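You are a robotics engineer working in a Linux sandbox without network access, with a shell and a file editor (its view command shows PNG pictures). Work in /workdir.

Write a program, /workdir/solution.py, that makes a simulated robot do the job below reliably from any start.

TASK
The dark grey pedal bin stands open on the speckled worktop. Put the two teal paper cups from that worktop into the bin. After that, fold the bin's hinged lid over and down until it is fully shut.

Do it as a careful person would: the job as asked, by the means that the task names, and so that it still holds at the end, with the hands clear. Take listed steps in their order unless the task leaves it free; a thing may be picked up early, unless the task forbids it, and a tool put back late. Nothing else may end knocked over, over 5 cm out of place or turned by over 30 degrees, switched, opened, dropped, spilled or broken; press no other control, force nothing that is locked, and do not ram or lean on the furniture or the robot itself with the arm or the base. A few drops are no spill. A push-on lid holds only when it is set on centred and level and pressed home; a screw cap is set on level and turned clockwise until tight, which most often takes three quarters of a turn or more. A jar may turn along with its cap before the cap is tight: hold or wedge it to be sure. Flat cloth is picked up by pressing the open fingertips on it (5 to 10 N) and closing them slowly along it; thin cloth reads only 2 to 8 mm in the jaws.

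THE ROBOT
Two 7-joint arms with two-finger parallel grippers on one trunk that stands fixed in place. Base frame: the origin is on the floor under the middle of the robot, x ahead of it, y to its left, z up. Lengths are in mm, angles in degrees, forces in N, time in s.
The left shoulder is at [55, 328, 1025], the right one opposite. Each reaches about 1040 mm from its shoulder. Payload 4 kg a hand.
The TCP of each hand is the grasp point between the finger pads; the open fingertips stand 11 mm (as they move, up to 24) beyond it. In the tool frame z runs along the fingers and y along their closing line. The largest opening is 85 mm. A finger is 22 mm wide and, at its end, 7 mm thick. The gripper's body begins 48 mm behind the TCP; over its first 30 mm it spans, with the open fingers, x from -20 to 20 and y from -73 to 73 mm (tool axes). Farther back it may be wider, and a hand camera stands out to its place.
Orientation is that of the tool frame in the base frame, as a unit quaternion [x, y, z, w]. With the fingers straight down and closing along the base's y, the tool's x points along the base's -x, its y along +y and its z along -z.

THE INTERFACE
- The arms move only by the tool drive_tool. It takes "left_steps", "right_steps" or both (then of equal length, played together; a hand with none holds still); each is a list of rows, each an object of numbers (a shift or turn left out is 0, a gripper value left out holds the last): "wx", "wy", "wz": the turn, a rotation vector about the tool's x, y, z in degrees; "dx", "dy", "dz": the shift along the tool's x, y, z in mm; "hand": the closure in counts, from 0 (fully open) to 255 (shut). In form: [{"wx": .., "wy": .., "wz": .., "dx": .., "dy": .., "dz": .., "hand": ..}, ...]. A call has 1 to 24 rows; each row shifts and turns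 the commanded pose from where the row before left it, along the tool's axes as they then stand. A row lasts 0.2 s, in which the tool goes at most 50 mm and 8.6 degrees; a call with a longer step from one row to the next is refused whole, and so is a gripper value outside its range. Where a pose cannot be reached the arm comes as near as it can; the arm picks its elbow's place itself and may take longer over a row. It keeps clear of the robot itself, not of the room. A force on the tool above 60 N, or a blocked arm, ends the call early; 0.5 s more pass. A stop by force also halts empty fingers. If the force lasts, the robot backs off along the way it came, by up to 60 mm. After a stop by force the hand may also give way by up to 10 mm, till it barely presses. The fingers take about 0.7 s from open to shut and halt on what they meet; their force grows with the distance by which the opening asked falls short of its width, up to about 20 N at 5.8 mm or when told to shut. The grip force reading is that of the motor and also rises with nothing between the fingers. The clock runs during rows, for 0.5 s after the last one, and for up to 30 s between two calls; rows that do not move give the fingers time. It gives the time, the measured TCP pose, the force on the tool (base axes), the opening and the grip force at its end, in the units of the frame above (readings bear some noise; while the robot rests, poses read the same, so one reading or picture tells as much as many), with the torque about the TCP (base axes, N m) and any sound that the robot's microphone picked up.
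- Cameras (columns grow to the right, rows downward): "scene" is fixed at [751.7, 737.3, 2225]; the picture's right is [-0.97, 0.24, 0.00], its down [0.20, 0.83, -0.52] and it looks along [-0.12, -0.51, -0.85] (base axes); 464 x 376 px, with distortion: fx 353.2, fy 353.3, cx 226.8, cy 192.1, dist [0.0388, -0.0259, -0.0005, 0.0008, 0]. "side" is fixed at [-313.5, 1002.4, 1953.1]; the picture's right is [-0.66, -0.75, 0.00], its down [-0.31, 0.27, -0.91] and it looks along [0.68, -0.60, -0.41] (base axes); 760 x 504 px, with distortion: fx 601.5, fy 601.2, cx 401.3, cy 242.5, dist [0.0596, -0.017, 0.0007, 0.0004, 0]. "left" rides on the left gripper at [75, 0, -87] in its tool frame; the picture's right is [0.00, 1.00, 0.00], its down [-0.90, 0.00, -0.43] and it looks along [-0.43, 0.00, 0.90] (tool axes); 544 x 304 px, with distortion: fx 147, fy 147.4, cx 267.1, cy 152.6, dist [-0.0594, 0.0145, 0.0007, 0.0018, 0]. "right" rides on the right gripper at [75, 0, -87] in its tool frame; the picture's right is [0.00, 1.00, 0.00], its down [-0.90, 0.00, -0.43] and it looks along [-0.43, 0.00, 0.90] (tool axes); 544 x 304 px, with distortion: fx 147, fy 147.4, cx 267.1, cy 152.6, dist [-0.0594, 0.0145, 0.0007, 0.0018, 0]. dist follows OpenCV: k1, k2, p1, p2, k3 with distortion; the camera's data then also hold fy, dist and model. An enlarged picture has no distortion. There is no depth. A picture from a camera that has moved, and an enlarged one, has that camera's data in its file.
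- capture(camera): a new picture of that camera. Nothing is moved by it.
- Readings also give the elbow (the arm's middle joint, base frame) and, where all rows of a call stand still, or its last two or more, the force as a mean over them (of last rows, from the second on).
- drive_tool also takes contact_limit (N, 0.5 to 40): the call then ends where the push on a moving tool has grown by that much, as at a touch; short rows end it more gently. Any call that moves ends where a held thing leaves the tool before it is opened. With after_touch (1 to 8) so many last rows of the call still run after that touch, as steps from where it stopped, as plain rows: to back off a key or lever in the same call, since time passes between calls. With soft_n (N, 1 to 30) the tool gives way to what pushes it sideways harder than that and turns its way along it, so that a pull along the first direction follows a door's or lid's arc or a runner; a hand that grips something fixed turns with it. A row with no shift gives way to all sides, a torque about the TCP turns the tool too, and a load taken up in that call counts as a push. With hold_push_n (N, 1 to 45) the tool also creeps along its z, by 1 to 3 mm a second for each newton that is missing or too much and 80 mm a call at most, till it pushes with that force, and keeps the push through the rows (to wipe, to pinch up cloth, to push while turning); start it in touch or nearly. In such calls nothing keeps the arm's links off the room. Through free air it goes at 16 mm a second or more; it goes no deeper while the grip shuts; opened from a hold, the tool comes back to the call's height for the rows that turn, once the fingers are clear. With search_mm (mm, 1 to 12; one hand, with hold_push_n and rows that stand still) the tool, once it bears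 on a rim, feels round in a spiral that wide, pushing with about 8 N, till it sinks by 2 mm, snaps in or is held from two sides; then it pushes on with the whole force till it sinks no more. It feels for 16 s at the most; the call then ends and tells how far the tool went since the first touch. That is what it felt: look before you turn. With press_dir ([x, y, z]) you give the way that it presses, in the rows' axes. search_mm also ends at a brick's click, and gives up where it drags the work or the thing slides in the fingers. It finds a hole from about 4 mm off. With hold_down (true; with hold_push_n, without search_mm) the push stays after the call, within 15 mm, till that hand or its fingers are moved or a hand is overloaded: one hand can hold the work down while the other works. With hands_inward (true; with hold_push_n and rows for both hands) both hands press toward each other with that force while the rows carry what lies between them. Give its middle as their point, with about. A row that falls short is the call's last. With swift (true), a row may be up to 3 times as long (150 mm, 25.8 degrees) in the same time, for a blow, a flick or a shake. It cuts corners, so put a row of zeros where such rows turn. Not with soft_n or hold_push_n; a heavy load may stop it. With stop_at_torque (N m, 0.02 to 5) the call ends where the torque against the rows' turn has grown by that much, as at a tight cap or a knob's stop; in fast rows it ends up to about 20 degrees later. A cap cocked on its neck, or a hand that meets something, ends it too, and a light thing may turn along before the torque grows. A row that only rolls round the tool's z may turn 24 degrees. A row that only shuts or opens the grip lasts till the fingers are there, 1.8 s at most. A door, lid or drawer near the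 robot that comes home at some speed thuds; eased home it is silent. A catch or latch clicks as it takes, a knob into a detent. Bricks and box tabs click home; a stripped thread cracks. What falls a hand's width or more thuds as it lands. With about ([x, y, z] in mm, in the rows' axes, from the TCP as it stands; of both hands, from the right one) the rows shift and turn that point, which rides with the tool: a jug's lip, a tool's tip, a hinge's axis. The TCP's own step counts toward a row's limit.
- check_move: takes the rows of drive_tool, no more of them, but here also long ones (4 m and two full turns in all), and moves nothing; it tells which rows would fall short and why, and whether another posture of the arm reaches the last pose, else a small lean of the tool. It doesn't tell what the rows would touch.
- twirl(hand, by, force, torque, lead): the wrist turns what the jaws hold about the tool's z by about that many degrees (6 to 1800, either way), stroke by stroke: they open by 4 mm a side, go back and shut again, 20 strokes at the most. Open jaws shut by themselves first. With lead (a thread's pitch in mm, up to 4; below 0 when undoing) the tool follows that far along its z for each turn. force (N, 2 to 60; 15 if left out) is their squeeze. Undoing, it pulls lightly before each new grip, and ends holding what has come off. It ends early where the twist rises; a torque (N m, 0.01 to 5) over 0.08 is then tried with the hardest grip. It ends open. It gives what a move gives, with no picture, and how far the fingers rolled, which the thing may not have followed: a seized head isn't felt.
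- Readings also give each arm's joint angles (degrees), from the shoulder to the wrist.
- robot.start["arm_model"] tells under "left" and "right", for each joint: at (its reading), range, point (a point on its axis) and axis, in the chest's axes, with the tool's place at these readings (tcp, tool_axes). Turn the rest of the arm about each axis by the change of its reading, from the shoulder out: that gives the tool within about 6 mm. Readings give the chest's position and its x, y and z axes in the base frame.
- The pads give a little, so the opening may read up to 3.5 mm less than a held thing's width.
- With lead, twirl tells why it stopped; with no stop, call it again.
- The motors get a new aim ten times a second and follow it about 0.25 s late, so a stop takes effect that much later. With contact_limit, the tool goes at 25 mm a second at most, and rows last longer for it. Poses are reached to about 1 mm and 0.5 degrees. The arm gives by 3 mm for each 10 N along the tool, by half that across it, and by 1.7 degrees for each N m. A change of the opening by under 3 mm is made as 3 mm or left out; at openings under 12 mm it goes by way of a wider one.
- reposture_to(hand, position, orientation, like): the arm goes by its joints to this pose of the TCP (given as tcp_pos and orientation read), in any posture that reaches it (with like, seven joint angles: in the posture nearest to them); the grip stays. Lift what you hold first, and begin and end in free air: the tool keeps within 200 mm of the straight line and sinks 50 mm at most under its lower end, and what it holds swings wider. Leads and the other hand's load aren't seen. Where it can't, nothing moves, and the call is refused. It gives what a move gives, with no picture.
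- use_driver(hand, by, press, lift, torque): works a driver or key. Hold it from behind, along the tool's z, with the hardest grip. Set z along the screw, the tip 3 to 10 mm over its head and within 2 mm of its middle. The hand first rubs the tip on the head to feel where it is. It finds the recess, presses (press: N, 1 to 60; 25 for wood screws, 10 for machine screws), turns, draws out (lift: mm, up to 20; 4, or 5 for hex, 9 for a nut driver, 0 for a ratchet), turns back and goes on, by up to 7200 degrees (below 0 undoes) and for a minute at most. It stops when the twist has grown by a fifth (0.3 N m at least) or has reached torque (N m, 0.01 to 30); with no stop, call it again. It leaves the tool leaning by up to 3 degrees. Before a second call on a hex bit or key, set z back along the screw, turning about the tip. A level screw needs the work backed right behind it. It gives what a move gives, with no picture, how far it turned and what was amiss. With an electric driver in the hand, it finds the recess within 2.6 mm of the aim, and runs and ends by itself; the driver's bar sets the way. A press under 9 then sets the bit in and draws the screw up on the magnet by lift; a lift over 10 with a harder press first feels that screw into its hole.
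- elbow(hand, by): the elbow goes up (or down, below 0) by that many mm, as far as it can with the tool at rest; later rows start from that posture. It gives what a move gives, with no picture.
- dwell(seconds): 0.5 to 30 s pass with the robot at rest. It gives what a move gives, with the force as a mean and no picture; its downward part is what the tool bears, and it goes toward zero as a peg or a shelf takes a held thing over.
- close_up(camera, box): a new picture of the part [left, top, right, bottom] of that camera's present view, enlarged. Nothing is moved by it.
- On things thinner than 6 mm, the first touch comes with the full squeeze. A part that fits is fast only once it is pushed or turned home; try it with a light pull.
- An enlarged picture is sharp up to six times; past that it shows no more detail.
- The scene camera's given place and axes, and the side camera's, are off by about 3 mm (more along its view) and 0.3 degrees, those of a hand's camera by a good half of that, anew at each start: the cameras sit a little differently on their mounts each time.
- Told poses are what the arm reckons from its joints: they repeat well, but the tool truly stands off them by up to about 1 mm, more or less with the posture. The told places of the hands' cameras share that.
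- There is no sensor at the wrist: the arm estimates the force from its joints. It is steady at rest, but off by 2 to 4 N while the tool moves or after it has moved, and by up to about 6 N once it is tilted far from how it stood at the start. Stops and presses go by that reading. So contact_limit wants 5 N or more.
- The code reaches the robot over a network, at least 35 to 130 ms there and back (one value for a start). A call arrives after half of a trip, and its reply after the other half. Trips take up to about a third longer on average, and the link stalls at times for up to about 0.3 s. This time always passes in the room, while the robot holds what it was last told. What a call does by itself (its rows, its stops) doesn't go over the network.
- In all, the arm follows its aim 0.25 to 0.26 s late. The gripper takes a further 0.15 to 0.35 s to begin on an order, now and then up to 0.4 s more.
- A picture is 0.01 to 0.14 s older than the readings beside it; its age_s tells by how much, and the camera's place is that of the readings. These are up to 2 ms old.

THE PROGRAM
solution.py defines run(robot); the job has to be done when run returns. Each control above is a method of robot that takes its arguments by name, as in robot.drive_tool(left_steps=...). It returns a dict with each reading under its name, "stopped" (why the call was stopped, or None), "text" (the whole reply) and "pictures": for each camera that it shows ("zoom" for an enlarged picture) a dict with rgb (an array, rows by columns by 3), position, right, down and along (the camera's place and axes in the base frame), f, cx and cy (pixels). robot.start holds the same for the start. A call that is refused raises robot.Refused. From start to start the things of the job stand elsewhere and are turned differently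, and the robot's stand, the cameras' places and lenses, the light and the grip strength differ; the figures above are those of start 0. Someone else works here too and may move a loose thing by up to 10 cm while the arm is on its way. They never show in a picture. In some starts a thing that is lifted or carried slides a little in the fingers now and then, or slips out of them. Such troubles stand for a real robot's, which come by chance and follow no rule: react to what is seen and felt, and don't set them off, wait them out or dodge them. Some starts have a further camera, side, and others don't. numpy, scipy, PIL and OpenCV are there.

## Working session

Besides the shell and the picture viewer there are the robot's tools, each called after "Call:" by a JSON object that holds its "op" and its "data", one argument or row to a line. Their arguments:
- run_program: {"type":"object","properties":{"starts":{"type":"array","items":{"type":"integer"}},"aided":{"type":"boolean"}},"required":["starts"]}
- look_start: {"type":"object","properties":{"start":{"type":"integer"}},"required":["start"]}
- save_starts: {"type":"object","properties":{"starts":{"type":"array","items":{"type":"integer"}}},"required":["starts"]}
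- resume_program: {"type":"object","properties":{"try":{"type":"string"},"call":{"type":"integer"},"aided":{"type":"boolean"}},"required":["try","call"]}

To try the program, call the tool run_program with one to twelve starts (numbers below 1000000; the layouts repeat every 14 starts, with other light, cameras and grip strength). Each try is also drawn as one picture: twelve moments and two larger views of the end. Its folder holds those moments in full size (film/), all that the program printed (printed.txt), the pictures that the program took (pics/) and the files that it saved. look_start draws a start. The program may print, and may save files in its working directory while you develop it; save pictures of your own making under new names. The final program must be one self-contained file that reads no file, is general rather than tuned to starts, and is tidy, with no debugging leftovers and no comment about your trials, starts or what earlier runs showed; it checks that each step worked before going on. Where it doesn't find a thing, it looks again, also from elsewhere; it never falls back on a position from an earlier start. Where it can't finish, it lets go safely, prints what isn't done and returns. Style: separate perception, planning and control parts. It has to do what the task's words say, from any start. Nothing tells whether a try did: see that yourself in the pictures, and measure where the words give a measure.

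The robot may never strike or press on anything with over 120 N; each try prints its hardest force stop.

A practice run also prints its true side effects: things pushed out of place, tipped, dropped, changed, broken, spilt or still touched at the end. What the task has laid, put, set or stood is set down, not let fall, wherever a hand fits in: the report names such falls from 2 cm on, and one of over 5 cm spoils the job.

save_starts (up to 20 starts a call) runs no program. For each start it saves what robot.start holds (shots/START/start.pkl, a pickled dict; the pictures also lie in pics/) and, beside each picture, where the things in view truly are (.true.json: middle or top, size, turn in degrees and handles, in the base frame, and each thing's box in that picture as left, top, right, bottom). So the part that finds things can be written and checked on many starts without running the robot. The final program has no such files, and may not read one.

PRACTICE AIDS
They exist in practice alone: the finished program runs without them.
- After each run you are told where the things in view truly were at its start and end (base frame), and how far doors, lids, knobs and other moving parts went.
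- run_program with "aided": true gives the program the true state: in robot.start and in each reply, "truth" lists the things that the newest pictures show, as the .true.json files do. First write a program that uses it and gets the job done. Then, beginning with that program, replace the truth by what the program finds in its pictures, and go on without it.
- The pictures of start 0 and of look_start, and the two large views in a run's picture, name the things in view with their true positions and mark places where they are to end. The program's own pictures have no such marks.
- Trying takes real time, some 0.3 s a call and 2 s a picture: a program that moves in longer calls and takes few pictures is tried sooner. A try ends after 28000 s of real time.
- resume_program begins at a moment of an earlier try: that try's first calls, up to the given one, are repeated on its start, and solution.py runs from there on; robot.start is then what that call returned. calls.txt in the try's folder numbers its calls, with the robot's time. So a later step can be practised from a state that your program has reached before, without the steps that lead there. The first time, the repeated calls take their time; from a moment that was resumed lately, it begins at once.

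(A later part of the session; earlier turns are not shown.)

```bash
cd /workdir; cat src/12_see.py; cat dev/x1.py dev/x2.py dev/res.py dev/trace.py dev/lib.py dev/mk.sh; ls runs
```

```text
def fit_held_cup(pictures, load, position, axes):
    """How a held cup, squeezed oval, sits in the jaws now; it counts as slid or swung only where that fits clearly better."""
    squash = axes @ np.diag([1, 0.87, 1]) @ axes.T

    def slid(rows):
        swing = Rotation.from_rotvec(rows[..., 2:] * [0, 1, 0], degrees=True)
        return Cup(swing.apply(load.middle) + rows[..., :1] * [1, 0, 0] + rows[..., 1:2] * [0, 0, 1], swing.apply(load.axis))

    def score(rows, reach):
        return cup_score(pictures, slid(rows).carried_by(position, axes), reach, squash) - np.abs(rows) @ [0.004, 0.004, 0.003]

    rows = np.array(list(itertools.product(range(-12, 13, 4), range(-8, 25, 4), range(-40, 41, 8))), float)
    fits = []
    for row in [np.zeros(3), *peaks(score(rows, 3), rows, 12, 3)]:
        for reach in (3, 1.5):
            row, value = climb(lambda rows: score(rows, reach), row, [reach / 2, reach / 2, reach], 2)
        fits.append((row, value))
    row, value = max(fits, key=lambda fit: fit[1])
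    return slid(row) if value > max(0.5, score(np.zeros((1, 3)), 1.5)[0] + 0.15) else load


def covers_cup(picture, cup, pixels):
    """Which pixels show a cup."""
    front = np.cross(cup.axis, [0.6, 0.8, 0.01])
    radial = AROUND[:, :1] * unit(front) + AROUND[:, 1:2] * unit(np.cross(cup.axis, front))
    points = np.concatenate([cup.middle + side * (CUP_HALF + 5) * cup.axis + (radius + 9) * radial
                             for side, radius in ((1, CUP_LIP), (-1, CUP_FOOT))])
    mask = np.zeros((picture.height, picture.width), np.uint8)
    cv2.fillConvexPoly(mask, cv2.convexHull(np.round(picture.project(points)[0]).astype(np.int32)), 1)
    return ndimage.map_coordinates(mask, [pixels[..., 1], pixels[..., 0]], order=0) > 0


class Worktop:
    """Where the speckled worktop is bare, and how high other things on it may stand."""

    CELL = 10.0

    def __init__(self, pictures, bin_, cups):
        self.cells = level_grid(np.arange(200, 1300, self.CELL), np.arange(-1100, 1100, self.CELL), WORKTOP_Z)
        voxels = self.cells[:, :, None] + np.arange(16)[:, None] * self.CELL * UP
        seen, clear = np.zeros((2, *voxels.shape[:-1]), bool)
        for picture in pictures:
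            pixels, inside = picture.project(voxels)
            inside[inside] = ~hidden_by_bin(voxels[inside], picture.position, bin_)
            shown = pixels[inside]
            seen |= inside
            clear[inside] |= (picture.sample("speckle", shown) > 0.5) | np.any([covers_cup(picture, cup, shown) for cup in cups], 0)
        from_bin = np.linalg.norm(self.cells[..., :2] - bin_.xy, axis=-1)
        parts, _ = ndimage.label(ndimage.binary_opening(clear[..., 0], iterations=2))
        known = (from_bin > BIN_OUTER + 25) & (from_bin < BIN_OUTER + 60)
        known |= np.any([np.linalg.norm(self.cells - cup.middle, axis=-1) < 60 for cup in cups], 0)
        self.bare = np.isin(parts, parts[known]) & (parts > 0)
        extent = np.zeros(self.bare.shape, np.uint8)
        corners = np.argwhere(self.bare | (from_bin < BIN_OUTER))[:, ::-1]
        cv2.fillConvexPoly(extent, cv2.convexHull(corners.astype(np.int32)), 1)
        self.insets = self.CELL * (ndimage.distance_transform_edt(extent) - ndimage.distance_transform_edt(1 - extent))
        standing = np.logical_and.accumulate(seen & ~clear, axis=-1) & ((self.insets > 25) & (from_bin > BIN_OUTER + 12))[..., None]
        standing = ndimage.binary_opening(standing, np.ones((2, 2, 2)))
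        standing[0, 0, 0] = True
        self.distances = self.CELL * ndimage.distance_transform_edt(~standing)

    def lookup(self, table, points):
        index = (points[..., :table.ndim] - self.cells[0, 0, :table.ndim]) / self.CELL
        return ndimage.map_coordinates(table, np.moveaxis(index[None], -1, 0), order=1, mode="nearest")[0]

    def free_points(self):
        """Places with room to stand a cup."""
        return self.cells[ndimage.distance_transform_edt(self.bare) * self.CELL >= 50][:, :2]

    def inset(self, points):
        """How far places lie inside the worktop's edge."""
        return self.lookup(self.insets, points)

    def clutter(self, points):
        """How far points are from the other things on the worktop."""
        return self.lookup(self.distances, points) + np.maximum(points[..., 2] - WORKTOP_Z - 15 * self.CELL, 0)


class Eyes:
    """Takes the pictures and makes out the things in them."""

    def __init__(self, robot):
        self.robot = robot
        self.cameras = [camera for camera in (*HANDS, "scene", "side") if camera in robot.start["pictures"]]

    def views(self, cameras=None):
        return [Picture(self.robot.capture(camera=camera)["pictures"][camera], camera) for camera in cameras or self.cameras]

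    def close_ups(self, views, point, radius, bin_=None, most=3):
        """Enlarged pictures round a point, from the nearest views in which the bin does not hide it."""
        views = [view for view in views if view.box_round(point, radius) and not (bin_ and hidden_by_bin(point, view.position, bin_))]
        views.sort(key=lambda view: np.linalg.norm(view.position - point))
        return [Picture(self.robot.close_up(camera=view.camera, box=view.box_round(point, radius))["pictures"]["zoom"], view.camera)
                for view in views[:most]]

    def cups(self, views, bin_):
        """The cups on the worktop, and the close-ups that showed them."""
        spots = [spot for view in views for spot in teal_places(view) if np.linalg.norm(spot[0][:2] - bin_.xy) > BIN_OUTER + 10]
        support = [sum(min(area, 1500) for other, area in spots if np.linalg.norm(other - place) < 50) for place, _ in spots]
        fits, pictures = [], []
        for place in peaks(support, np.array([place for place, _ in spots]), 55, 5) if spots else ():
            zooms = self.close_ups(views, place, 170, bin_)
            cup, score = fit_cup(zooms, place, 32) if zooms else (None, 0)
            if score > CUP_SEEN and is_teal_cup(zooms, cup) and all(np.linalg.norm(cup.middle - other.middle) > 45 for other, _ in fits):
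                fits.append((cup, score))
                pictures += zooms
        return [cup for cup, _ in sorted(fits, key=lambda fit: -fit[1])], pictures

    def cups_in_bin(self, camera, bin_):
        """The cups on the bin's floor, as a camera above it shows them."""
        zooms = self.close_ups(self.views([camera]), at_height(bin_.xy, BIN_FLOOR_Z + CUP_HALF), 130)
        cups = []
        while zooms and len(cups) < CUP_COUNT:
            cup, score = fit_cup(zooms, bin_.xy, 88, BIN_FLOOR_Z, cups)
            if score < CUP_SEEN:
                break
            cups.append(cup)
        return cups


def run(robot):
    s0=pickle.load(open('/workdir/shots/5/start.pkl','rb')); now=robot.start
    class R:
        start=s0; Refused=robot.Refused
        def __getattr__(s,n):
            def f(**k):
                r=getattr(robot,n)(**k); s.last=r
                if 'crack' in r['text']: print('CRACK')
                return r|{'stopped':None}
            return f
    r=R(); h=Hand(r,'right'); h.read(now)
    cup=lambda:np.array([t['centre'] for t in r.last['truth'] if 'cup' in t['name'] and t['centre'][1]<100][0])
    r.dwell(seconds=0.5); r.capture(camera='right')
    az=azimuth_of(h.axes[:,2])
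    for depth,lean,dz in ((10,20,0),(20,20,0),(30,20,0),(2,20,0),(10,0,0),(10,35,0),(10,20,-30),(10,20,30),(10,20,0)):
        A=leaning_tool(az+dz,lean); c=cup()
        h.glide(c+UP*75,A); h.glide(c+UP*(39-depth),A)
        out=[]
        for w in (66,62):
            h.open_to(w); out.append(f'|{w}: {h.width}/{h.squeeze}'+('!' if r.last['stopped'] else ''))
            for k in range(4):
                h.read(r.dwell(seconds=0.5)); out.append(f'{h.width}/{h.squeeze}'+('!' if r.last['stopped'] else ''))
        print(depth,lean,dz,*out)
        h.open_to(85); h.glide(c+UP*75,A)
def run(robot):
    job=Job(robot)
    job.go_to_lookouts(LOOKOUTS[0])
    hand=job.hands['left']; arm=hand.arm
    home=hand.q.copy(); print(home)
    def go(t):
        pos,A=arm.tool(t)
        try: hand.read(job.robot.reposture_to(hand='left',position=pos.tolist(),like=t.tolist(),orientation=Rotation.from_matrix(A).as_quat().tolist()))
        except robot.Refused as e: print('refused',str(e)[:100])
        return np.abs(hand.q-t).max()
    for j,vals in ((5,range(80,116,4)),(6,range(-40,-141,-25)),(6,range(-140,-175,-5)),(2,range(-150,-175,-4)),(4,range(60,175,10)),(3,range(70,5,-8))):
        out=[]
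        for v in vals:
            t=home.copy(); t[j]=v
            out.append((v,round(float(go(t)),1)))
        print(j,out)
        if vals[0]!=-40:
            for v in np.linspace(vals[-1],home[j],5): t[j]=v; go(t)
    # swivel at fixed pose with j6 high
    base=home.copy(); base[5]=100; base[4]=80
    for j5 in (40,60,80,100,120):
        out=[]
        for j6 in (80,88,94,100,106):
            t=home.copy(); t[4]=j5; t[5]=j6; t[0]+=(j5-40)*.5
            out.append((j6,round(float(go(t)),1)))
        print('j5',j5,out)
def resumed(robot,n,counted=0):
    s=pickle.load(open(f'/workdir/shots/{n}/start.pkl','rb'))
    r=_Counter(robot); now=dict(robot.start)
    r.start=s; job=Job(r)
    for h in job.hands.values(): h.read(now|{'stopped':None})
    job.homes={k:h.q.copy() for k,h in job.hands.items()}
    job.counted=counted
    return job
np.set_printoptions(precision=1,suppress=True,linewidth=170)
_T0=time.time()
_print=print
def print(*a,**k):
    with open('trace.txt','a') as f: _print(*a,file=f)
    if str(a[0]).startswith(('Trouble','Done','Not')): _print(f'[{_N[0]}]',str(a[0])[:90])
def _wrap(cls,name,after):
    f=getattr(cls,name) if not isinstance(cls,dict) else cls[name]
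    def g(*a,**k):
        t=time.process_time(); r=f(*a,**k); s=after(r,*a)
        if s is not None: print(f'[{_N[0]}] {name} {time.process_time()-t:.1f}s',s,flush=True)
        return r
    if isinstance(cls,dict): cls[name]=g
    else: setattr(cls,name,g)
_N=[0]
class _Counter:
    def __init__(s,r): s.r=r; s.start=r.start; s.Refused=r.Refused
    def __getattr__(s,n):
        def f(**k):
            _N[0]+=1; r=getattr(s.r,n)(**k)
            if 'heard' in r.get('text',''): print(f'[{_N[0]}]',[l for l in r['text'].split('\n') if 'heard' in l])
            return r
        return f
_c=lambda c:f'{c.middle} {np.round(c.axis,2).tolist()}'
G=globals()
_wrap(Job,'survey',lambda r,j:f'bin {j.bin.xy} {j.bin.hinge:.1f} cups {[c.middle[:2].round(1).tolist()+[round(float(c.axis[2]),1)] for c in j.cups]}')
_wrap(Job,'look_at_bin',lambda r,j:f'{j.bin.xy} {j.bin.hinge:.1f} lid {j.bin.lid:.0f}')
_wrap(Job,'look_at_cup',lambda r,*a:_c(r))
_wrap(G,'fit_held_cup',lambda r,p,l,*a:None if r is l else f'{r.middle-l.middle} {angle_between(r.axis,l.axis):.0f}deg')
_wrap(Eyes,'cups_in_bin',lambda r,*a:str([c.middle[:2].round().tolist()+[round(float(c.axis[2]),1)] for c in r]))
_wrap(RoutePlanner,'route',lambda r,*a:r and f'{r.grasp.arm.name} lean {angle_between(r.grasp.axes[:,2],-UP):.0f} cost {r.grasp.cost:.0f} spot {r.spot}')
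_wrap(Job,'lowering_for',lambda r,*a:f'clr {r.clearance:.1f} fall {r.fall:.1f} tilt {r.tilt:.0f}')
_wrap(Hand,'grip',lambda r,h,*a:f'w {h.width} f {h.squeeze}')
_wrap(G,'plan_folding',lambda r,*a:r and f'{r.arm.name} {r.cost:.0f}')
_hop=Hand.hop
def hop(h,q):
    n=_N[0]
    try: _hop(h,q)
    finally:
        if np.abs(h.q-q).max()>8 or _N[0]>n+1: print(f'[{_N[0]}]  hop x{_N[0]-n}',q,'got',h.q)
Hand.hop=hop
_sd=Hand.set_down
def sd(h,*a):
    q=h.q
    try: _sd(h,*a)
    finally: print(f'[{_N[0]}] set_down',h.position,'cup bottom',(h.held_cup.middle[2]-cup_drop(h.held_cup.axis[2])).round(1),'f',h.squeeze)
Hand.set_down=sd
_run=run
def run(robot):
    _run(_Counter(robot)); print('real',round(time.time()-_T0),'cpu',round(time.process_time()))
import glob,json,pickle,time,sys,os
os.environ.setdefault('OPENBLAS_NUM_THREADS','1')
import numpy as np
np.set_printoptions(precision=1,suppress=True,linewidth=170)
exec(compile(''.join(open(f).read() for f in sorted(glob.glob('/workdir/src/*.py'))),'/workdir/dev/all.py','exec'))
open('/workdir/dev/all.py','w').write(''.join(open(f).read() for f in sorted(glob.glob('/workdir/src/*.py'))))
DBG=os.environ.get("DBG")
def start(i): return pickle.load(open(f'/workdir/shots/{i}/start.pkl','rb'))
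def truth(i):
    th={}
    for f in glob.glob(f'/workdir/shots/{i%14}/pics/*.true.json'):
        for t in json.load(open(f))['things']: th[t['name']+str(t['centre'])]=t
    b=[t for t in th.values() if t['name']=='pedal bin'][0]; l=[t for t in th.values() if t['name']=='pedal bin lid'][0]
    xy=np.array(b['centre'][:2])
    return Bin(xy,float(azimuth_of(np.array(l['pivot'][:2])-xy))),[Cup(np.array(t['centre']),UP.copy()) for k,t in sorted(th.items()) if t['name']=='spare paper cup']
import cv2
from io_ import loadpic
from montage import tile
SURV=[f'/workdir/runs/012_start{i}' for i in (14,16,17,19,20,21,22,23,24,25,26,27)]+['/workdir/runs/008_start1','/workdir/runs/008_start4']
def num(d): return int(d.split('start')[-1])
def pics(d,pat='*',first=0): return [Picture(loadpic(f),f.split('_')[-1][:-4]) for f in sorted(glob.glob(f'{d}/pics/{pat}.png')) if int(os.path.basename(f)[:3])>=first]
def bgr(p): return np.clip(p.rgb[...,::-1],0,255).astype(np.uint8).copy()
def show(ims,cols,w,h): cv2.imwrite('/workdir/dev/m.png',tile(ims,cols,w,h))
def pic(run,n,cam='left'):
    f=glob.glob(f'/workdir/runs/{run}/pics/{n:03d}_*.png')[0]; k=f.split('_')[-1][:-4]
    return Picture(loadpic(f),cam if k=='zoom' else k)
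def cup_rings(c):
    f=unit(np.cross(c.axis,[.6,.8,.01])); rad=AROUND[:,:1]*f+AROUND[:,1:2]*np.cross(c.axis,f)
    return [c.middle+s*c.axis+r*rad for s,r in ((CUP_HALF-1.5,CUP_LIP),(-CUP_HALF,CUP_FOOT),(CUP_BAND[0],cup_radius(CUP_BAND[0])),(CUP_BAND[1],cup_radius(CUP_BAND[1])))]
def overlay(p,sets,k=2,crop=None,gamma=0.7):
    im=cv2.resize((255*(bgr(p)/255)**gamma).astype(np.uint8),None,fx=k,fy=k,interpolation=cv2.INTER_CUBIC)
    for pts,c in zip(sets,itertools.cycle([(0,0,255),(255,0,0),(0,255,0),(0,255,255)])):
        for u in (p.project(pts)[0]+0.5)*k-0.5: cv2.circle(im,tuple(np.round(u).astype(int).tolist()),1,c,-1)
    if crop:
        c=(p.project(sets[2].mean(0))[0]*k).astype(int); x,y=np.maximum(c-crop,0); im=im[y:y+2*crop,x:x+2*crop]
    return im
def tool_of(p):
    A=p.axes@np.array([[0,1,0],[-.902,0,-.431],[-.431,0,.902]]); return p.position-A@[75,0,-87],A
#!/bin/bash
cd /workdir; (cat src/*.py; if [ -n "$1" ]; then echo "import time,pickle"; cat "$@"; fi) > solution.py; python3 -m py_compile solution.py
002_start12
003_start2
004_start8
007_start1
007_start2
007_start9
008_start1
008_start12
008_start13
008_start2
008_start4
008_start9
009_start8
010_start12
011_start13
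011_start6
012_start14
012_start16
012_start17
012_start19
012_start20
012_start21
012_start22
012_start23
012_start24
012_start25
012_start26
012_start27
013_start12
013_start9
014_start12
014_start9
015_start12
016_start12
017_start12
018_start12
019_start12
020_start9
021_start9
022_start13
023_start0
023_start1
023_start2
023_start3
023_start4
023_start5
024_start12
025_start12
026_start12
027_start5
028_start5
```

```bash
cd /workdir; ls runs/028_start5 runs/023_start5; cat runs/028_start5/printed.txt | head -20; head -c 3000 runs/023_start5/calls.txt; echo; cat runs/023_start5/trace.txt | head -80
```

```text
runs/023_start5:
calls.txt
film
film.png
pics
printed.txt
solution.py
trace.txt

runs/028_start5:
calls.txt
film
film.png
pics
printed.txt
solution.py
10 20 0 |66: 68.7/0.0! 65.2/1.5 65.2/2.1 65.2/1.1 65.2/1.2 |62: 61.5/3.1 61.5/3.4 61.5/3.4 61.5/3.1 61.5/3.0
20 20 0 |66: 66.4/1.0 66.4/0.8 66.4/1.1 66.4/0.7 66.4/0.4 |62: 69.9/2.3! 61.2/6.5 63.5/6.8 60.9/3.5 60.9/3.6
30 20 0 |66: 66.4/0.8 66.4/0.0 66.4/0.0 66.4/0.2 66.4/0.0 |62: 61.5/0.7 61.2/0.6 61.2/0.4 61.2/0.2 61.2/0.6
2 20 0 |66: 66.7/1.8 66.4/1.1 66.4/1.2 66.4/1.4 66.4/1.2 |62: 71.3/0.1! 61.2/2.7 61.2/3.2 61.2/2.6 61.2/3.6
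Traceback (most recent call last):
  File "solution.py", line 1663, in run
    h.glide(c+UP*75,A); h.glide(c+UP*(39-depth),A)
                        ~~~~~~~^^^^^^^^^^^^^^^^^^^
  File "solution.py", line 1289, in glide
    raise Trouble(f"the {self.name} hand fell short of its aim")
<run_path>.Trouble: the right hand fell short of its aim
1 1.9 s reposture_to
2 3.3 s reposture_to
3 5.2 s reposture_to
4 7.1 s reposture_to
5 9.1 s reposture_to
6 11.2 s reposture_to
7 12.9 s reposture_to
8 14.4 s reposture_to
9 15.8 s reposture_to
10 17.4 s reposture_to
11 18.9 s reposture_to
12 20.8 s reposture_to
13 22.9 s reposture_to
14 24.9 s reposture_to
15 26.0 s reposture_to
16 26.1 s capture
17 26.2 s capture
18 26.3 s capture
19 26.4 s capture
20 29.1 s close_up
21 29.2 s close_up
22 29.3 s close_up
23 31.0 s close_up
24 31.1 s close_up
25 31.2 s close_up
26 33.1 s close_up
27 33.2 s close_up
28 33.3 s close_up
29 48.7 s drive_tool
30 50.6 s reposture_to
31 52.4 s reposture_to
32 54.5 s reposture_to
33 55.9 s reposture_to
34 57.0 s reposture_to
35 58.2 s reposture_to
36 59.4 s reposture_to
37 59.5 s capture
38 59.6 s close_up
39 63.3 s drive_tool
40 63.4 s capture
41 63.5 s close_up
42 66.2 s drive_tool
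43 68.1 s drive_tool
44 71.2 s drive_tool
45 71.3 s capture
46 71.4 s close_up
47 73.6 s reposture_to
48 74.6 s reposture_to
49 75.7 s reposture_to
50 77.1 s reposture_to
51 78.5 s reposture_to
52 79.5 s reposture_to
53 80.9 s reposture_to
54 81.0 s capture
55 81.1 s close_up
56 86.3 s drive_tool
57 87.7 s drive_tool
58 90.9 s drive_tool
59 92.4 s reposture_to
60 94.3 s reposture_to
61 96.3 s reposture_to
62 97.9 s reposture_to
63 98.1 s capture
64 98.2 s capture
65 98.3 s capture
66 98.4 s capture
67 101.0 s close_up
68 101.1 s close_up
69 101.3 s close_up
70 103.0 s close_up
71 103.1 s close_up
72 103.2 s close_up
73 105.0 s close_up
74 105.1 s close_up
75 105.2 s close_up
76 113.4 s drive_tool
77 115.4 s reposture_to
78 117.8 s reposture_to
79 119.8 s reposture_to
80 121.0 s reposture_to
81 121.1 s capture
82 121.2 s close_up
83 124.9 s drive_tool
84 124.9 s capture
85 125.0 s close_up
86 126.2 s drive_tool
87 128.4 s drive_tool
88 130.0 s reposture_to
89 131.9 s reposture_to
90 134.3 s reposture_to
91 137.8 s reposture_to
92 141.2 s reposture_to
93 141.3 s capture
94 141.3 s capture
95 141.4 s capture
96 141.5 s capture
97 144.2 s close_up
98 144.3 s close_up
99 144.4 s close_up
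100 146.1 s close_up
101 146.2 s close_up
102 146.3 s close_up
103 147.9 s close_up
104 148.0 s close_up
105 148.1 s close_up
106 153.4 s drive_tool
107 155.3 s reposture_to
108 157.8 s reposture_to
109 160.1 s reposture_to
110 161.7 s reposture_to
111 161.7 s capture
112 161.9 s close_up
113 165.4 s drive_tool
114 165.5 s capture
115 165.6 s close_up
116 168.4 s drive_tool
117 170.4 s drive_tool
118 171.5 s drive_tool
119 172.9 s drive_tool
120 174.3 s drive_tool
121 175.6 s drive_tool
122 176.8 s drive_tool
123 178.1 s drive_tool
124 179.4 s drive_tool
125 180.6 s drive_tool
126 182.2 s drive_tool
127 184.6 s drive_tool
128 185.4 s drive_tool
129 187.0 s reposture_to
130 188.0 s reposture_to
131 189.2 s reposture_to
132 190.6 s reposture_to
133 192.0 s reposture_to
134 193.2 s reposture_to
135 193.3 s capture
136 193.4 s close_up
137 196.7 s reposture_to
138 199.1 s reposture_to
139 201.3 s reposture_to
140 203
[28] survey 8.1s bin [ 703.4 -216.8] -81.5 cups [[744.1, 173.9, 1.0], [846.8, -12.3, 1.0]]
[28] route 13.4s left lean 40 cost 13 spot [630.  20.]
[38] look_at_cup 0.3s [847.8 -11.9 949. ] [0.0, -0.0, 1.0]
[41] look_at_cup 0.3s [847.8 -12.3 949. ] [0.0, -0.0, 1.0]
[43] grip 0.0s w 57.7 f 4.9
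[56] set_down [628.5  19.2 979.9] cup bottom 910.3 f 5.4
[75] survey 7.4s bin [ 703.4 -216.8] -81.6 cups [[629.1, 18.4, 1.0], [744.4, 173.4, 1.0]]
[75] route 6.2s right lean 20 cost 11 spot None
[82] look_at_cup 0.3s [628.5  17.8 949. ] [0.0, 0.0, 1.0]
Trouble: the cup is no longer as it was.
[92]  hop x2 [-107.2   35.8 -154.7   79.9   38.7   79.4  -17.5] got [-106.9   35.8 -154.8   79.9   39.2   79.7  -17.7]
[105] survey 7.1s bin [ 703.1 -217.1] -81.6 cups [[705.0, 23.2, 1.0], [744.2, 173.6, 1.0]]
[105] route 3.4s right lean 20 cost 13 spot None
[112] look_at_cup 0.2s [704.6  23.2 949. ] [0.0, 0.0, 1.0]
[115] look_at_cup 0.4s [704.2  22.8 949. ] [0.0, 0.0, 1.0]
[118] grip 0.0s w 54.5 f 9.6
Trouble: the right arm stopped: stopped in row 5 (right hand): the held thing left the tool; the commanded pose is now the measured one.
Trouble: the right arm stopped: stopped in row 1 (right hand): the held thing left the tool; the commanded pose is now the measured one.
[125] grip 0.0s w 26.7 f 0.1
[136] cups_in_bin 1.2s []
[138]  hop x1 [-128.4    1.5 -132.    56.7   -7.8   85.2   -1.1] got [-118.9    1.6 -123.    56.6   -7.4   85.2   -1.3]
[153] survey 7.0s bin [ 703.1 -216.8] -81.4 cups [[710.6, 15.2, 1.0], [744.0, 174.1, 1.0]]
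[153] route 3.7s right lean 20 cost 14 spot None
[161] look_at_cup 0.4s [710.2  14.2 949. ] [0.0, 0.0, 1.0]
[164] look_at_cup 0.3s [709.8  14.2 949. ] [0.0, 0.0, 1.0]
[166] grip 0.0s w 54.5 f 24.9
[167] ['heard: crack']
Trouble: the right arm stopped: stopped in row 3 (right hand): the held thing left the tool; the commanded pose is now the measured one.
[169] grip 0.0s w 52.8 f 17.9
[171] fit_held_cup 0.2s [-3.7  0.   7.8] 3deg
[171] lowering_for 0.3s clr 13.8 fall 4.2 tilt 11
[172] ['heard: thud']
[172]  hop x1 [-134.1  -44.4 -111.3   30.6  -53.7   88.7    6.5] got [-138.1  -55.5 -108.    26.7  -57.9   93.2   -1.2]
Trouble: the right arm stopped: stopped (right hand): the held thing left the tool; the commanded pose is now the measured one.
[179] grip 0.0s w 27.5 f 0.1
[188] cups_in_bin 1.0s []
[190]  hop x1 [-128.2    0.2 -131.6   56.7   -9.    85.5   -0.8] got [-118.2    0.2 -122.1   56.8   -8.6   85.1   -1.4]
[208] survey 7.8s bin [ 703.4 -217.1] -81.5 cups [[744.2, 174.1, 1.0]]
[208] route 11.4s left lean 30 cost 10 spot [630.  20.]
[216] look_at_cup 0.3s [743.2 174.5 949. ] [-0.0, 0.0, 1.0]
[219] look_at_cup 0.3s [743.6 174.3 949. ] [-0.0, 0.0, 1.0]
[221] grip 0.0s w 58.3 f 6.1
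Trouble: the left arm stopped: stopped in row 12 (left hand): the held thing left the tool; the commanded pose is now the measured one.
[225] fit_held_cup 0.3s [-3.2  0.   5.3] 4deg
[234] set_down [628.6  22.6 986.6] cup bottom 910.6 f 3.1
[257] survey 8.3s bin [ 703.4 -216.8] -81.4 cups [[632.7, 17.2, 1.0]]
[257] route 4.9s right lean 20 cost 11 spot None
[264] look_at_cup 0.3s [631.3  16.8 949. ] [0.0, 0.0, 1.0]
[267] look_at_cup 0.3s [631.3  16.4 949. ] [0.0, 0.0, 1.0]
[269] grip 0.0s w 56.0 f 8.6
[270] ['heard: crack']
Trouble: the right arm stopped: stopped in row 4 (right hand): the held thing left the tool; the commanded pose is now the measured one.
Trouble: the right arm stopped: stopped in row 2 (right hand): the held thing left the tool; the commanded pose is now the measured one.
[278] grip 0.0s w 32.5 f 0.1
[291] cups_in_bin 0.9s []
[293]  hop x1 [-128.1    0.3 -131.6   56.9   -8.7   85.3   -0.9] got [-117.5   -0.2 -120.6   56.5   -9.4   85.6   -0.5]
[311] survey 8.2s bin [ 703.4 -216.8] -81.5 cups [[629.7, 13.2, 1.0]]
[311] route 5.0s right lean 20 cost 11 spot None
[318] look_at_cup 0.3s [628.7  12.4 949. ] [0.0, 0.0, 1.0]
[321] look_at_cup 0.3s [628.3  12.6 949. ] [0.0, 0.0, 1.0]
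Trouble: the right arm stopped: stopped in row 1 (right hand): the held thing left the tool; the commanded pose is now the measured one.
[330]  hop x2 [-107.2   35.8 -154.7   79.9   38.7   79.4  -17.5] got [-106.8   36.  -154.7   79.9   39.2   79.5  -17.5]
[346] survey 7.6s bin [ 703.4 -216.8] -81.4 cups [[629.9, 12.4, 1.0]]
[346] route 4.9s right lean 20 cost 11 spot None
[353] look_at_cup 0.4s [628.9  11.  949. ] [0.0, 0.0, 1.0]
[356] look_at_cup 0.3s [628.9  12.  949. ] [0.0, 0.0, 1.0]
Trouble: the right arm stopped: stopped in row 1 (right hand): the held thing left the tool; the commanded pose is now the measured one.
[361]  hop x1 [-112.5   -9.5 -127.6   69.4   -8.4   78.6  -10.4] got [-107.   -10.5 -119.4   69.7  -11.3   78.7   -8.2]
[364]  hop x2 [-107.2   35.8 -154.7   79.9   38.7   79.4  -17.5] got [-106.6   35.9 -154.7   79.9   39.2   79.7  -17.7]
Not done: 0 of 2 cups are in the bin, and its lid is not known to be shut.
real 659 cpu 129
```

```bash
cd /workdir; cat src/10_see.py
```

```text
# ======================================================================================
# Perception: known shapes fitted to calibrated pictures
# ======================================================================================

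CUP_SEEN = 0.5  # the score from which a fitted cup counts as seen


class Picture:
    """A picture with its camera's geometry."""

    def __init__(self, data, camera):
        self.camera = camera
        self.rgb = np.asarray(data["rgb"], np.float32)
        self.height, self.width = self.rgb.shape[:2]
        self.position = np.array(data["position"], float)
        self.axes = np.array([data["right"], data["down"], data["along"]], float).T
        self.focal = np.array([data["f"], data.get("fy") or data["f"]], float)
        self.centre = np.array([data["cx"], data["cy"]], float)
        self.dist = np.array(data["dist"] if data.get("dist") is not None else np.zeros(5), float)
        grey = self.rgb.mean(-1)
        self.planes = {("grey", 0): grey / np.percentile(grey, 80)}

    def plane(self, name, blur=0.0):
        """A measure of each pixel, blurred over so many pixels."""
        blur = round(2 ** (round(2 * np.log2(blur)) / 2), 2) if blur > 0.3 else 0
        if (name, 0) not in self.planes:
            self.planes[name, 0] = getattr(self, name)().astype(np.float32)
        if (name, blur) not in self.planes:
            self.planes[name, blur] = cv2.GaussianBlur(self.planes[name, 0], (0, 0), blur)
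        return self.planes[name, blur]

    def teal(self):
        """How teal each pixel is, from 0 to 1, once the colour cast is taken out."""
        level = self.rgb.mean(-1)
        cast = np.median((self.rgb / (level[..., None] + 1))[self.plane("grey") > 0.5], 0)
        red, green, blue = np.moveaxis(self.rgb / cast, -1, 0)
        return np.clip(((np.minimum(green, blue) - red - 0.5 * np.abs(blue - green)) / (level + 15) - 0.04) / 0.3, 0, 1)

    def speckle(self):
        """One where the picture shows fine light grain without direction, as the worktop has, else zero."""
        down, right = np.gradient(np.log(self.plane("grey", 1.0) + 0.1))
        a, b, c = (cv2.GaussianBlur(v, (0, 0), 3.0) for v in (down * down, right * right, down * right))
        spread = np.hypot(a - b, 2 * c)
        weak, strong = np.sqrt(np.maximum(a + b - spread, 0)), np.sqrt(a + b + spread)
        grain = (strong < 2.2 * weak) & (self.plane("grey", 2.0) > 0.45)
        usual = np.percentile(weak[grain], 75) if grain.any() else np.inf
        return cv2.medianBlur((grain & (weak > 0.42 * usual) & (strong < 3 * usual)).astype(np.uint8), 9)

    def edges(self):
        """Twice the direction across the edge at each pixel, as a vector of length up to one."""
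        down, right = np.gradient(np.log(self.plane("grey", 1.0) + 0.1))
        return np.stack([right * right - down * down, 2 * right * down], -1) / (right * right + down * down + 0.012 ** 2)[..., None]

    def sample(self, name, pixels, blur=0.0):
        plane = self.plane(name, blur)
        values = [ndimage.map_coordinates(layer, [pixels[..., 1], pixels[..., 0]], order=1, mode="nearest")
                  for layer in np.moveaxis(np.atleast_3d(plane), -1, 0)]
        return np.stack(values, -1) if plane.ndim == 3 else values[0]

    def scale(self, point):
        """Pixels to a millimetre at a point."""
        return self.focal[0] / max((point - self.position) @ self.axes[:, 2], 60)

    def project(self, points):
        """Pixels of points, and whether they fall in the picture."""
        local = (points - self.position) @ self.axes
        depth = np.maximum(local[..., 2], 1e-3)
        x, y = np.clip(local[..., 0] / depth, -3, 3), np.clip(local[..., 1] / depth, -3, 3)
        k1, k2, p1, p2, k3 = self.dist
        r2 = x * x + y * y
        gain = 1 + r2 * (k1 + r2 * (k2 + r2 * k3))
        bent = [x * gain + 2 * p1 * x * y + p2 * (r2 + 2 * x * x), y * gain + p1 * (r2 + 2 * y * y) + 2 * p2 * x * y]
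        pixels = np.stack(bent, -1) * self.focal + self.centre
        size = np.array([self.width, self.height])
        widest = 1.5 * ((np.maximum(self.centre, size - self.centre) / self.focal) ** 2).sum()
        return pixels, (local[..., 2] > 20) & (r2 < widest) & ((pixels >= 1) & (pixels <= size - 2)).all(-1)

    def on_level(self, pixel, z):
        """The point at height z that a pixel shows, or None."""
        matrix = np.array([[self.focal[0], 0, self.centre[0]], [0, self.focal[1], self.centre[1]], [0, 0, 1]])
        ray = self.axes @ [*cv2.undistortPoints(np.array([[pixel]], float), matrix, self.dist)[0, 0], 1]
        return self.position + ray * (z - self.position[2]) / ray[2] if ray[2] < -0.05 and self.position[2] > z else None

    def box_round(self, point, radius):
        """The part of the picture that shows a ball round a point, or None."""
        directions = unit([d for d in itertools.product((-1, 0, 1), repeat=3) if any(d)])
        if not self.project(point)[1]:
            return None
        pixels = self.project(point + radius * directions)[0]
        low, high = np.maximum(pixels.min(0), 0), np.minimum(pixels.max(0), [self.width, self.height])
        return [int(v) for v in (*low, *np.ceil(high))] if (high - low).min() > 8 else None

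    def outline(self, loops):
        """Along the outline of stacked closed loops: pixels, outward normals, spacing, and presence in the picture."""
        pixels, inside = self.project(loops)
        first = pixels[..., 0, :, :]
        normals = (np.roll(first, -1, -2) - np.roll(first, 1, -2))[..., ::-1] * [0.5, -0.5]
        normals *= np.sign(dot(normals, first).sum(-1))[..., None, None]
        outermost = np.argmax(dot(pixels, normals[..., None, :, :]), -2)[..., None, :, None]
        pixels = np.take_along_axis(pixels, outermost, -3)[..., 0, :, :]
        return pixels, unit(normals), np.linalg.norm(normals, axis=-1), inside[..., 0, :]

    def step(self, name, pixels, normals, reach):
        """A measure just inside and just outside an outline."""
        return (self.sample(name, pixels + side * reach * normals, 0.6 * reach) for side in (-1, 1))

    def edge(self, pixels, normals, reach):
        """How well the picture's edges run along an outline, up to about 1."""
        doubled = np.stack([normals[..., 0] ** 2 - normals[..., 1] ** 2, 2 * normals[..., 0] * normals[..., 1]], -1)
        return dot(self.sample("edges", pixels, 0.6 * reach), doubled) * np.hypot(1, reach / 6)


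def climb(score, start, steps, rounds):
    """The best parameters near a start by pattern search; score takes them in rows."""
    best, steps = np.array(start, float), np.array(steps, float)
    moves = np.array(sorted(itertools.product((-1, 0, 1), repeat=len(best)), key=np.count_nonzero))[:60]
    for _ in range(8 * rounds):
        values = score(best + moves * steps)
        pick = np.argmax(values)
        best += moves[pick] * steps
        if pick == 0:
            steps, rounds = steps / 2, rounds - 1
            if not rounds:
                break
    return best, values[pick]


def peaks(values, places, spacing, count):
    """The places of the highest values, no two of them nearer than a spacing."""
    values, found = np.array(values, float), []
    while len(found) < count and values.max() > -np.inf:
        found.append(places[np.argmax(values)])
        values[np.linalg.norm(places - found[-1], axis=-1) < spacing] = -np.inf
    return found


def level_grid(xs, ys, z):
    return np.stack([*np.meshgrid(xs, ys, indexing="ij"), np.full((len(xs), len(ys)), z)], -1)


AROUND = heading(np.arange(0, 360, 7.5))


def behind_lid(points, eye, bin_):
    """Whether the lid hides points from an eye."""
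    out, across, up = (v[..., None, :] for v in bin_.lid_axes())
    middle = bin_.pivot[..., None, :] + LID_RADIUS * out
    near, far = dot(eye - middle, up), dot(points - middle, up)
    crossing = eye + (points - eye) * (near / np.where(near * far < 0, near - far, 1))[..., None]
    return (near * far < 0) & (np.linalg.norm(crossing - middle, axis=-1) < LID_RADIUS + 4)


def bin_evidence(picture, bin_, reach):
    """How well a picture shows a bin's mouth, foot and lid, each from 0 to 1. The bin may be a stack."""
    reach = max(reach * picture.scale(bin_.mouth.reshape(-1, 3)[0]), 0.9)
    mouth = bin_.mouth[..., None, :] + BIN_INNER * AROUND + UP
    pixels, normals, _, seen = picture.outline(mouth[..., None, :, :])
    inner, outer = picture.step("grey", pixels, normals, reach)
    seen &= ~behind_lid(mouth, picture.position, bin_) & (AROUND @ heading(bin_.hinge)[..., None] < 0.94)[..., 0]
    dark = np.exp(-(inner / 0.3) ** 2)
    parts = [seen * dark * np.tanh((outer - inner) / 0.3)]

    foot = at_height(bin_.xy, WORKTOP_Z + 4)[..., None, :] + BIN_OUTER * AROUND
    pixels, normals, _, seen = picture.outline(foot[..., None, :, :])
    inner, outer = picture.step("grey", pixels, normals, reach)
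    seen &= (dot(unit(picture.position - foot), AROUND) > 0.08) & ~behind_lid(foot, picture.position, bin_)
    parts.append(seen * np.tanh((outer - inner) / 0.6))

    out, across, up = (v[..., None, None, :] for v in bin_.lid_axes())
    radii, heights = np.array([[LID_RADIUS, *LID_DOME[0][:0:-1]], [LID_UNDERSIDE, *LID_DOME[1][:0:-1]]])[..., None, None]
    rings = bin_.pivot[..., None, None, :] + LID_RADIUS * out + heights * up + radii * (AROUND[:, :1] * out + AROUND[:, 1:2] * across)
    pixels, normals, _, seen = picture.outline(rings)
    inner, outer = picture.step("grey", pixels, normals, reach)
    parts.append(seen * (AROUND[:, 0] > -0.9) * np.tanh(np.abs(outer - inner) / (0.15 * (outer + inner) + 0.03)))
    return np.stack([part.mean(-1) for part in parts], -1)


def bin_score(pictures, rows, lid, reach):
    """The fit to the pictures of bins given as rows of x, y and the hinge's azimuth; hand cameras count most."""
    bins = Bin(rows[:, :2], rows[:, 2], lid)
    weights = [(1.0 if picture.camera in HANDS else 0.15 if reach < 4 else 0.6) for picture in pictures]
    return sum(w * bin_evidence(picture, bins, reach) @ [1.0, 0.5, 0.4] for w, picture in zip(weights, pictures))


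def refine_bin(pictures, bin_):
    """The bin near a guess that fits the pictures best, and its score."""
    row = [*bin_.xy, bin_.hinge]
    for reach, steps, rounds in ((8, (6, 6, 3), 2), (4, (3, 3, 1.5), 2), (2, (1.2, 1.2, 0.6), 3)):
        row, score = climb(lambda rows: bin_score(pictures, rows, bin_.lid, reach), row, steps, rounds)
    return Bin(row[:2], row[2], bin_.lid), score


def find_bin(pictures):
    """The open bin, found by its black mouth, or None."""
    places = level_grid(np.arange(380, 1150, 12), np.arange(-950, 950, 12), BIN_RIM_Z).reshape(-1, 3)
    votes = 0
    for picture in pictures:
        (near, seen), (far, _) = (picture.project(places[:, None] + radius * AROUND[::2]) for radius in (102, 140))
        inner, outer = picture.sample("grey", near, 0.7), picture.sample("grey", far, 0.7)
        votes = votes + (seen * np.exp(-(inner / 0.12) ** 2) * np.clip((outer - inner) / 0.2, 0, 1)).mean(-1)
    fits = []
    for place in peaks(votes, places[:, :2], 60, 3):
        rows = np.array([[*place, hinge] for hinge in range(-180, 180, 4)])
        hinges = peaks(bin_score(pictures, rows, LID_OPEN, 8), rows[:, 2:], 15, 2)
        fits += [refine_bin(pictures, Bin(place, hinge[0])) for hinge in hinges]
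    best = max(fits, key=lambda fit: fit[1])[0]
    return best if max(bin_evidence(picture, best, 4)[0] for picture in pictures) > 0.2 else None


def fit_lid(pictures, bin_):
    """The bin with its lid at the angle that fits the pictures best."""
    angles = np.linspace(0, LID_OPEN, 95)
    scores = bin_score(pictures, np.tile([*bin_.xy, bin_.hinge], (len(angles), 1)), angles, 4)
    return replace(bin_, lid=angles[np.argmax(scores)])


def hidden_by_bin(points, eye, bin_):
    """Whether the bin or its lid hides points outside it from an eye."""
    toward = eye - points
    below_rim = np.clip((BIN_RIM_Z - points[..., 2]) / np.maximum(toward[..., 2], 1e-6), 0, 1)
    offset, toward = points[..., :2] - bin_.xy, toward[..., :2]
    nearest = offset + np.clip(-dot(offset, toward) / dot(toward, toward), 0, below_rim)[..., None] * toward
    return (np.linalg.norm(nearest, axis=-1) < BIN_OUTER + 6) | behind_lid(points[None], eye, bin_)[0]


def cup_evidence(picture, cup, reach, squash=np.eye(3)):
    """How well a picture shows a cup's teal band, its lip and its bottom, each up to about 1. The cup may be a stack."""
    scale = picture.scale(cup.middle.reshape(-1, 3)[0])
    reach = max(reach * scale, 0.9)
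    middle, axis = cup.middle[..., None, :], cup.axis[..., None, :]
    height = dot(picture.position - middle, axis)
    front = picture.position - middle - height[..., None] * axis
    distance = np.linalg.norm(front, axis=-1) + 1e-6
    facing = (cup_radius(0) + height * (CUP_MOUTH - CUP_FOOT) / (2 * CUP_HALF)) / distance

    def outline(along, radius, angle):
        radial = np.cos(angle)[..., None] * unit(front) + np.sin(angle)[..., None] * np.cross(axis, unit(front))
        points = middle + np.asarray(along)[..., None] * axis + np.asarray(radius)[..., None] * radial @ squash
        return picture.outline(points[..., None, :, :])

    corners, places = [0, 18, 25, 43, 50], np.arange(50)
    along = np.interp(places, corners, np.array(CUP_BAND)[[0, 0, 1, 1, 0]])
    angle = np.interp(places, corners, [-1, 1, 1, -1, -1]) * np.arccos(np.clip(facing, -1, 1))
    pixels, normals, spacing, seen = outline(along, cup_radius(along), angle)
    inner, outer = picture.step("teal", pixels, normals, reach)
    band = (seen * np.clip(4 - 4 * facing, 0, 1) * spacing * (inner - outer - 0.4 * np.exp(-inner / 0.12))).sum(-1) / (200 * scale)

    angle = np.radians(azimuth_of(AROUND))
    pixels, normals, _, seen = outline(CUP_HALF - 1.5, CUP_LIP - 1, angle)
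    lip = (seen * ((np.cos(angle) > facing) | (height > CUP_HALF)) * picture.edge(pixels, normals, reach)).mean(-1)

    pixels, normals, _, seen = outline(1.5 - CUP_HALF, CUP_FOOT, angle)
    share = 2 * CUP_HALF / np.maximum(height + CUP_HALF, 2 * CUP_HALF)
    through_mouth = np.hypot(share * distance + (1 - share) * CUP_FOOT * np.cos(angle), (1 - share) * CUP_FOOT * np.sin(angle))
    seen &= (np.cos(angle) > facing) | (height < -CUP_HALF) | (through_mouth < CUP_MOUTH)
    return np.stack([band, lip, (seen * picture.edge(pixels, normals, reach)).mean(-1)], -1)


def cup_score(pictures, cup, reach, squash=np.eye(3)):
    """The fit of cups to the pictures; the nearer a camera, the more it counts."""
    place = cup.middle.reshape(-1, 3)[0]
    weights = np.array([np.linalg.norm(picture.position - place) ** (-1.0 if reach > 4 else -2.0) for picture in pictures])
    return sum(w * cup_evidence(picture, cup, reach, squash) @ [1.0, 0.8, 0.4] for w, picture in zip(weights / weights.sum(), pictures))


def resting_cups(rows, rise, floor):
    """Cups at rest from rows of x, y and azimuth, with their axis risen by an angle."""
    axis = heading(rows[..., -1]) * np.cos(np.radians(rise)) + UP * np.sin(np.radians(rise))
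    return Cup(at_height(rows, floor + cup_drop(axis.ravel()[2])), axis)


def fit_cup(pictures, near, spread, floor=WORKTOP_Z, others=()):
    """The resting cup, standing, upside down or lying, that fits best round a place and apart from others; and its score."""
    def apart(points):
        return np.all([np.linalg.norm(points[..., :2] - other.middle[:2], axis=-1) > 48 for other in others], 0)

    steps = np.arange(-spread, spread + 1, 8.0)
    places = level_grid(near[0] + steps, near[1] + steps, 0).reshape(-1, 3)
    fits = []
    for rise, azimuths in ((90, [0]), (-90, [0]), (CUP_LEAN, range(0, 360, 30))):
        rows = np.concatenate([places + [0, 0, azimuth] for azimuth in azimuths])
        values = cup_score(pictures, resting_cups(rows, rise, floor), 8) * apart(rows)
        for row in peaks(values, rows, 25, 3):
            for reach, step in ((5, 4.0), (2.5, 2.0), (1.5, 0.8)):
                row, _ = climb(lambda rows: cup_score(pictures, resting_cups(rows, rise, floor), reach),
                               row[:2 + (abs(rise) < 90)], [step, step, 2 * step][:2 + (abs(rise) < 90)], 2)
            cup = resting_cups(row, rise, floor)
            fits.append((cup, cup_score(pictures, cup, 2.5) * apart(row)))
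    return max(fits, key=lambda fit: fit[1])


def teal_places(picture, floor=WORKTOP_Z):
    """Where cups would stand that made the teal spots of a picture, with each spot's area in square mm."""
    count, _, stats, middles = cv2.connectedComponentsWithStats((picture.plane("teal", 0.7) > 0.3).astype(np.uint8))
    for k in range(1, count):
        place = picture.on_level(middles[k], floor + CUP_HALF - 4)
        if place is not None and 250 < place[0] < 1300 and abs(place[1]) < 1200:
            area = stats[k, cv2.CC_STAT_AREA] / picture.scale(place) ** 2
            place = place + 22 * heading(azimuth_of(place - picture.position))
            if stats[k, cv2.CC_STAT_AREA] >= 3 and 60 < area < 12000:
                yield place, area


def is_teal_cup(pictures, cup):
    """Whether some picture shows a fitted cup's band and some its lip."""
    band, lip, _ = np.max([cup_evidence(picture, cup, 2.5) for picture in pictures], 0)
    return band > 0.08 and lip > 0.35
```

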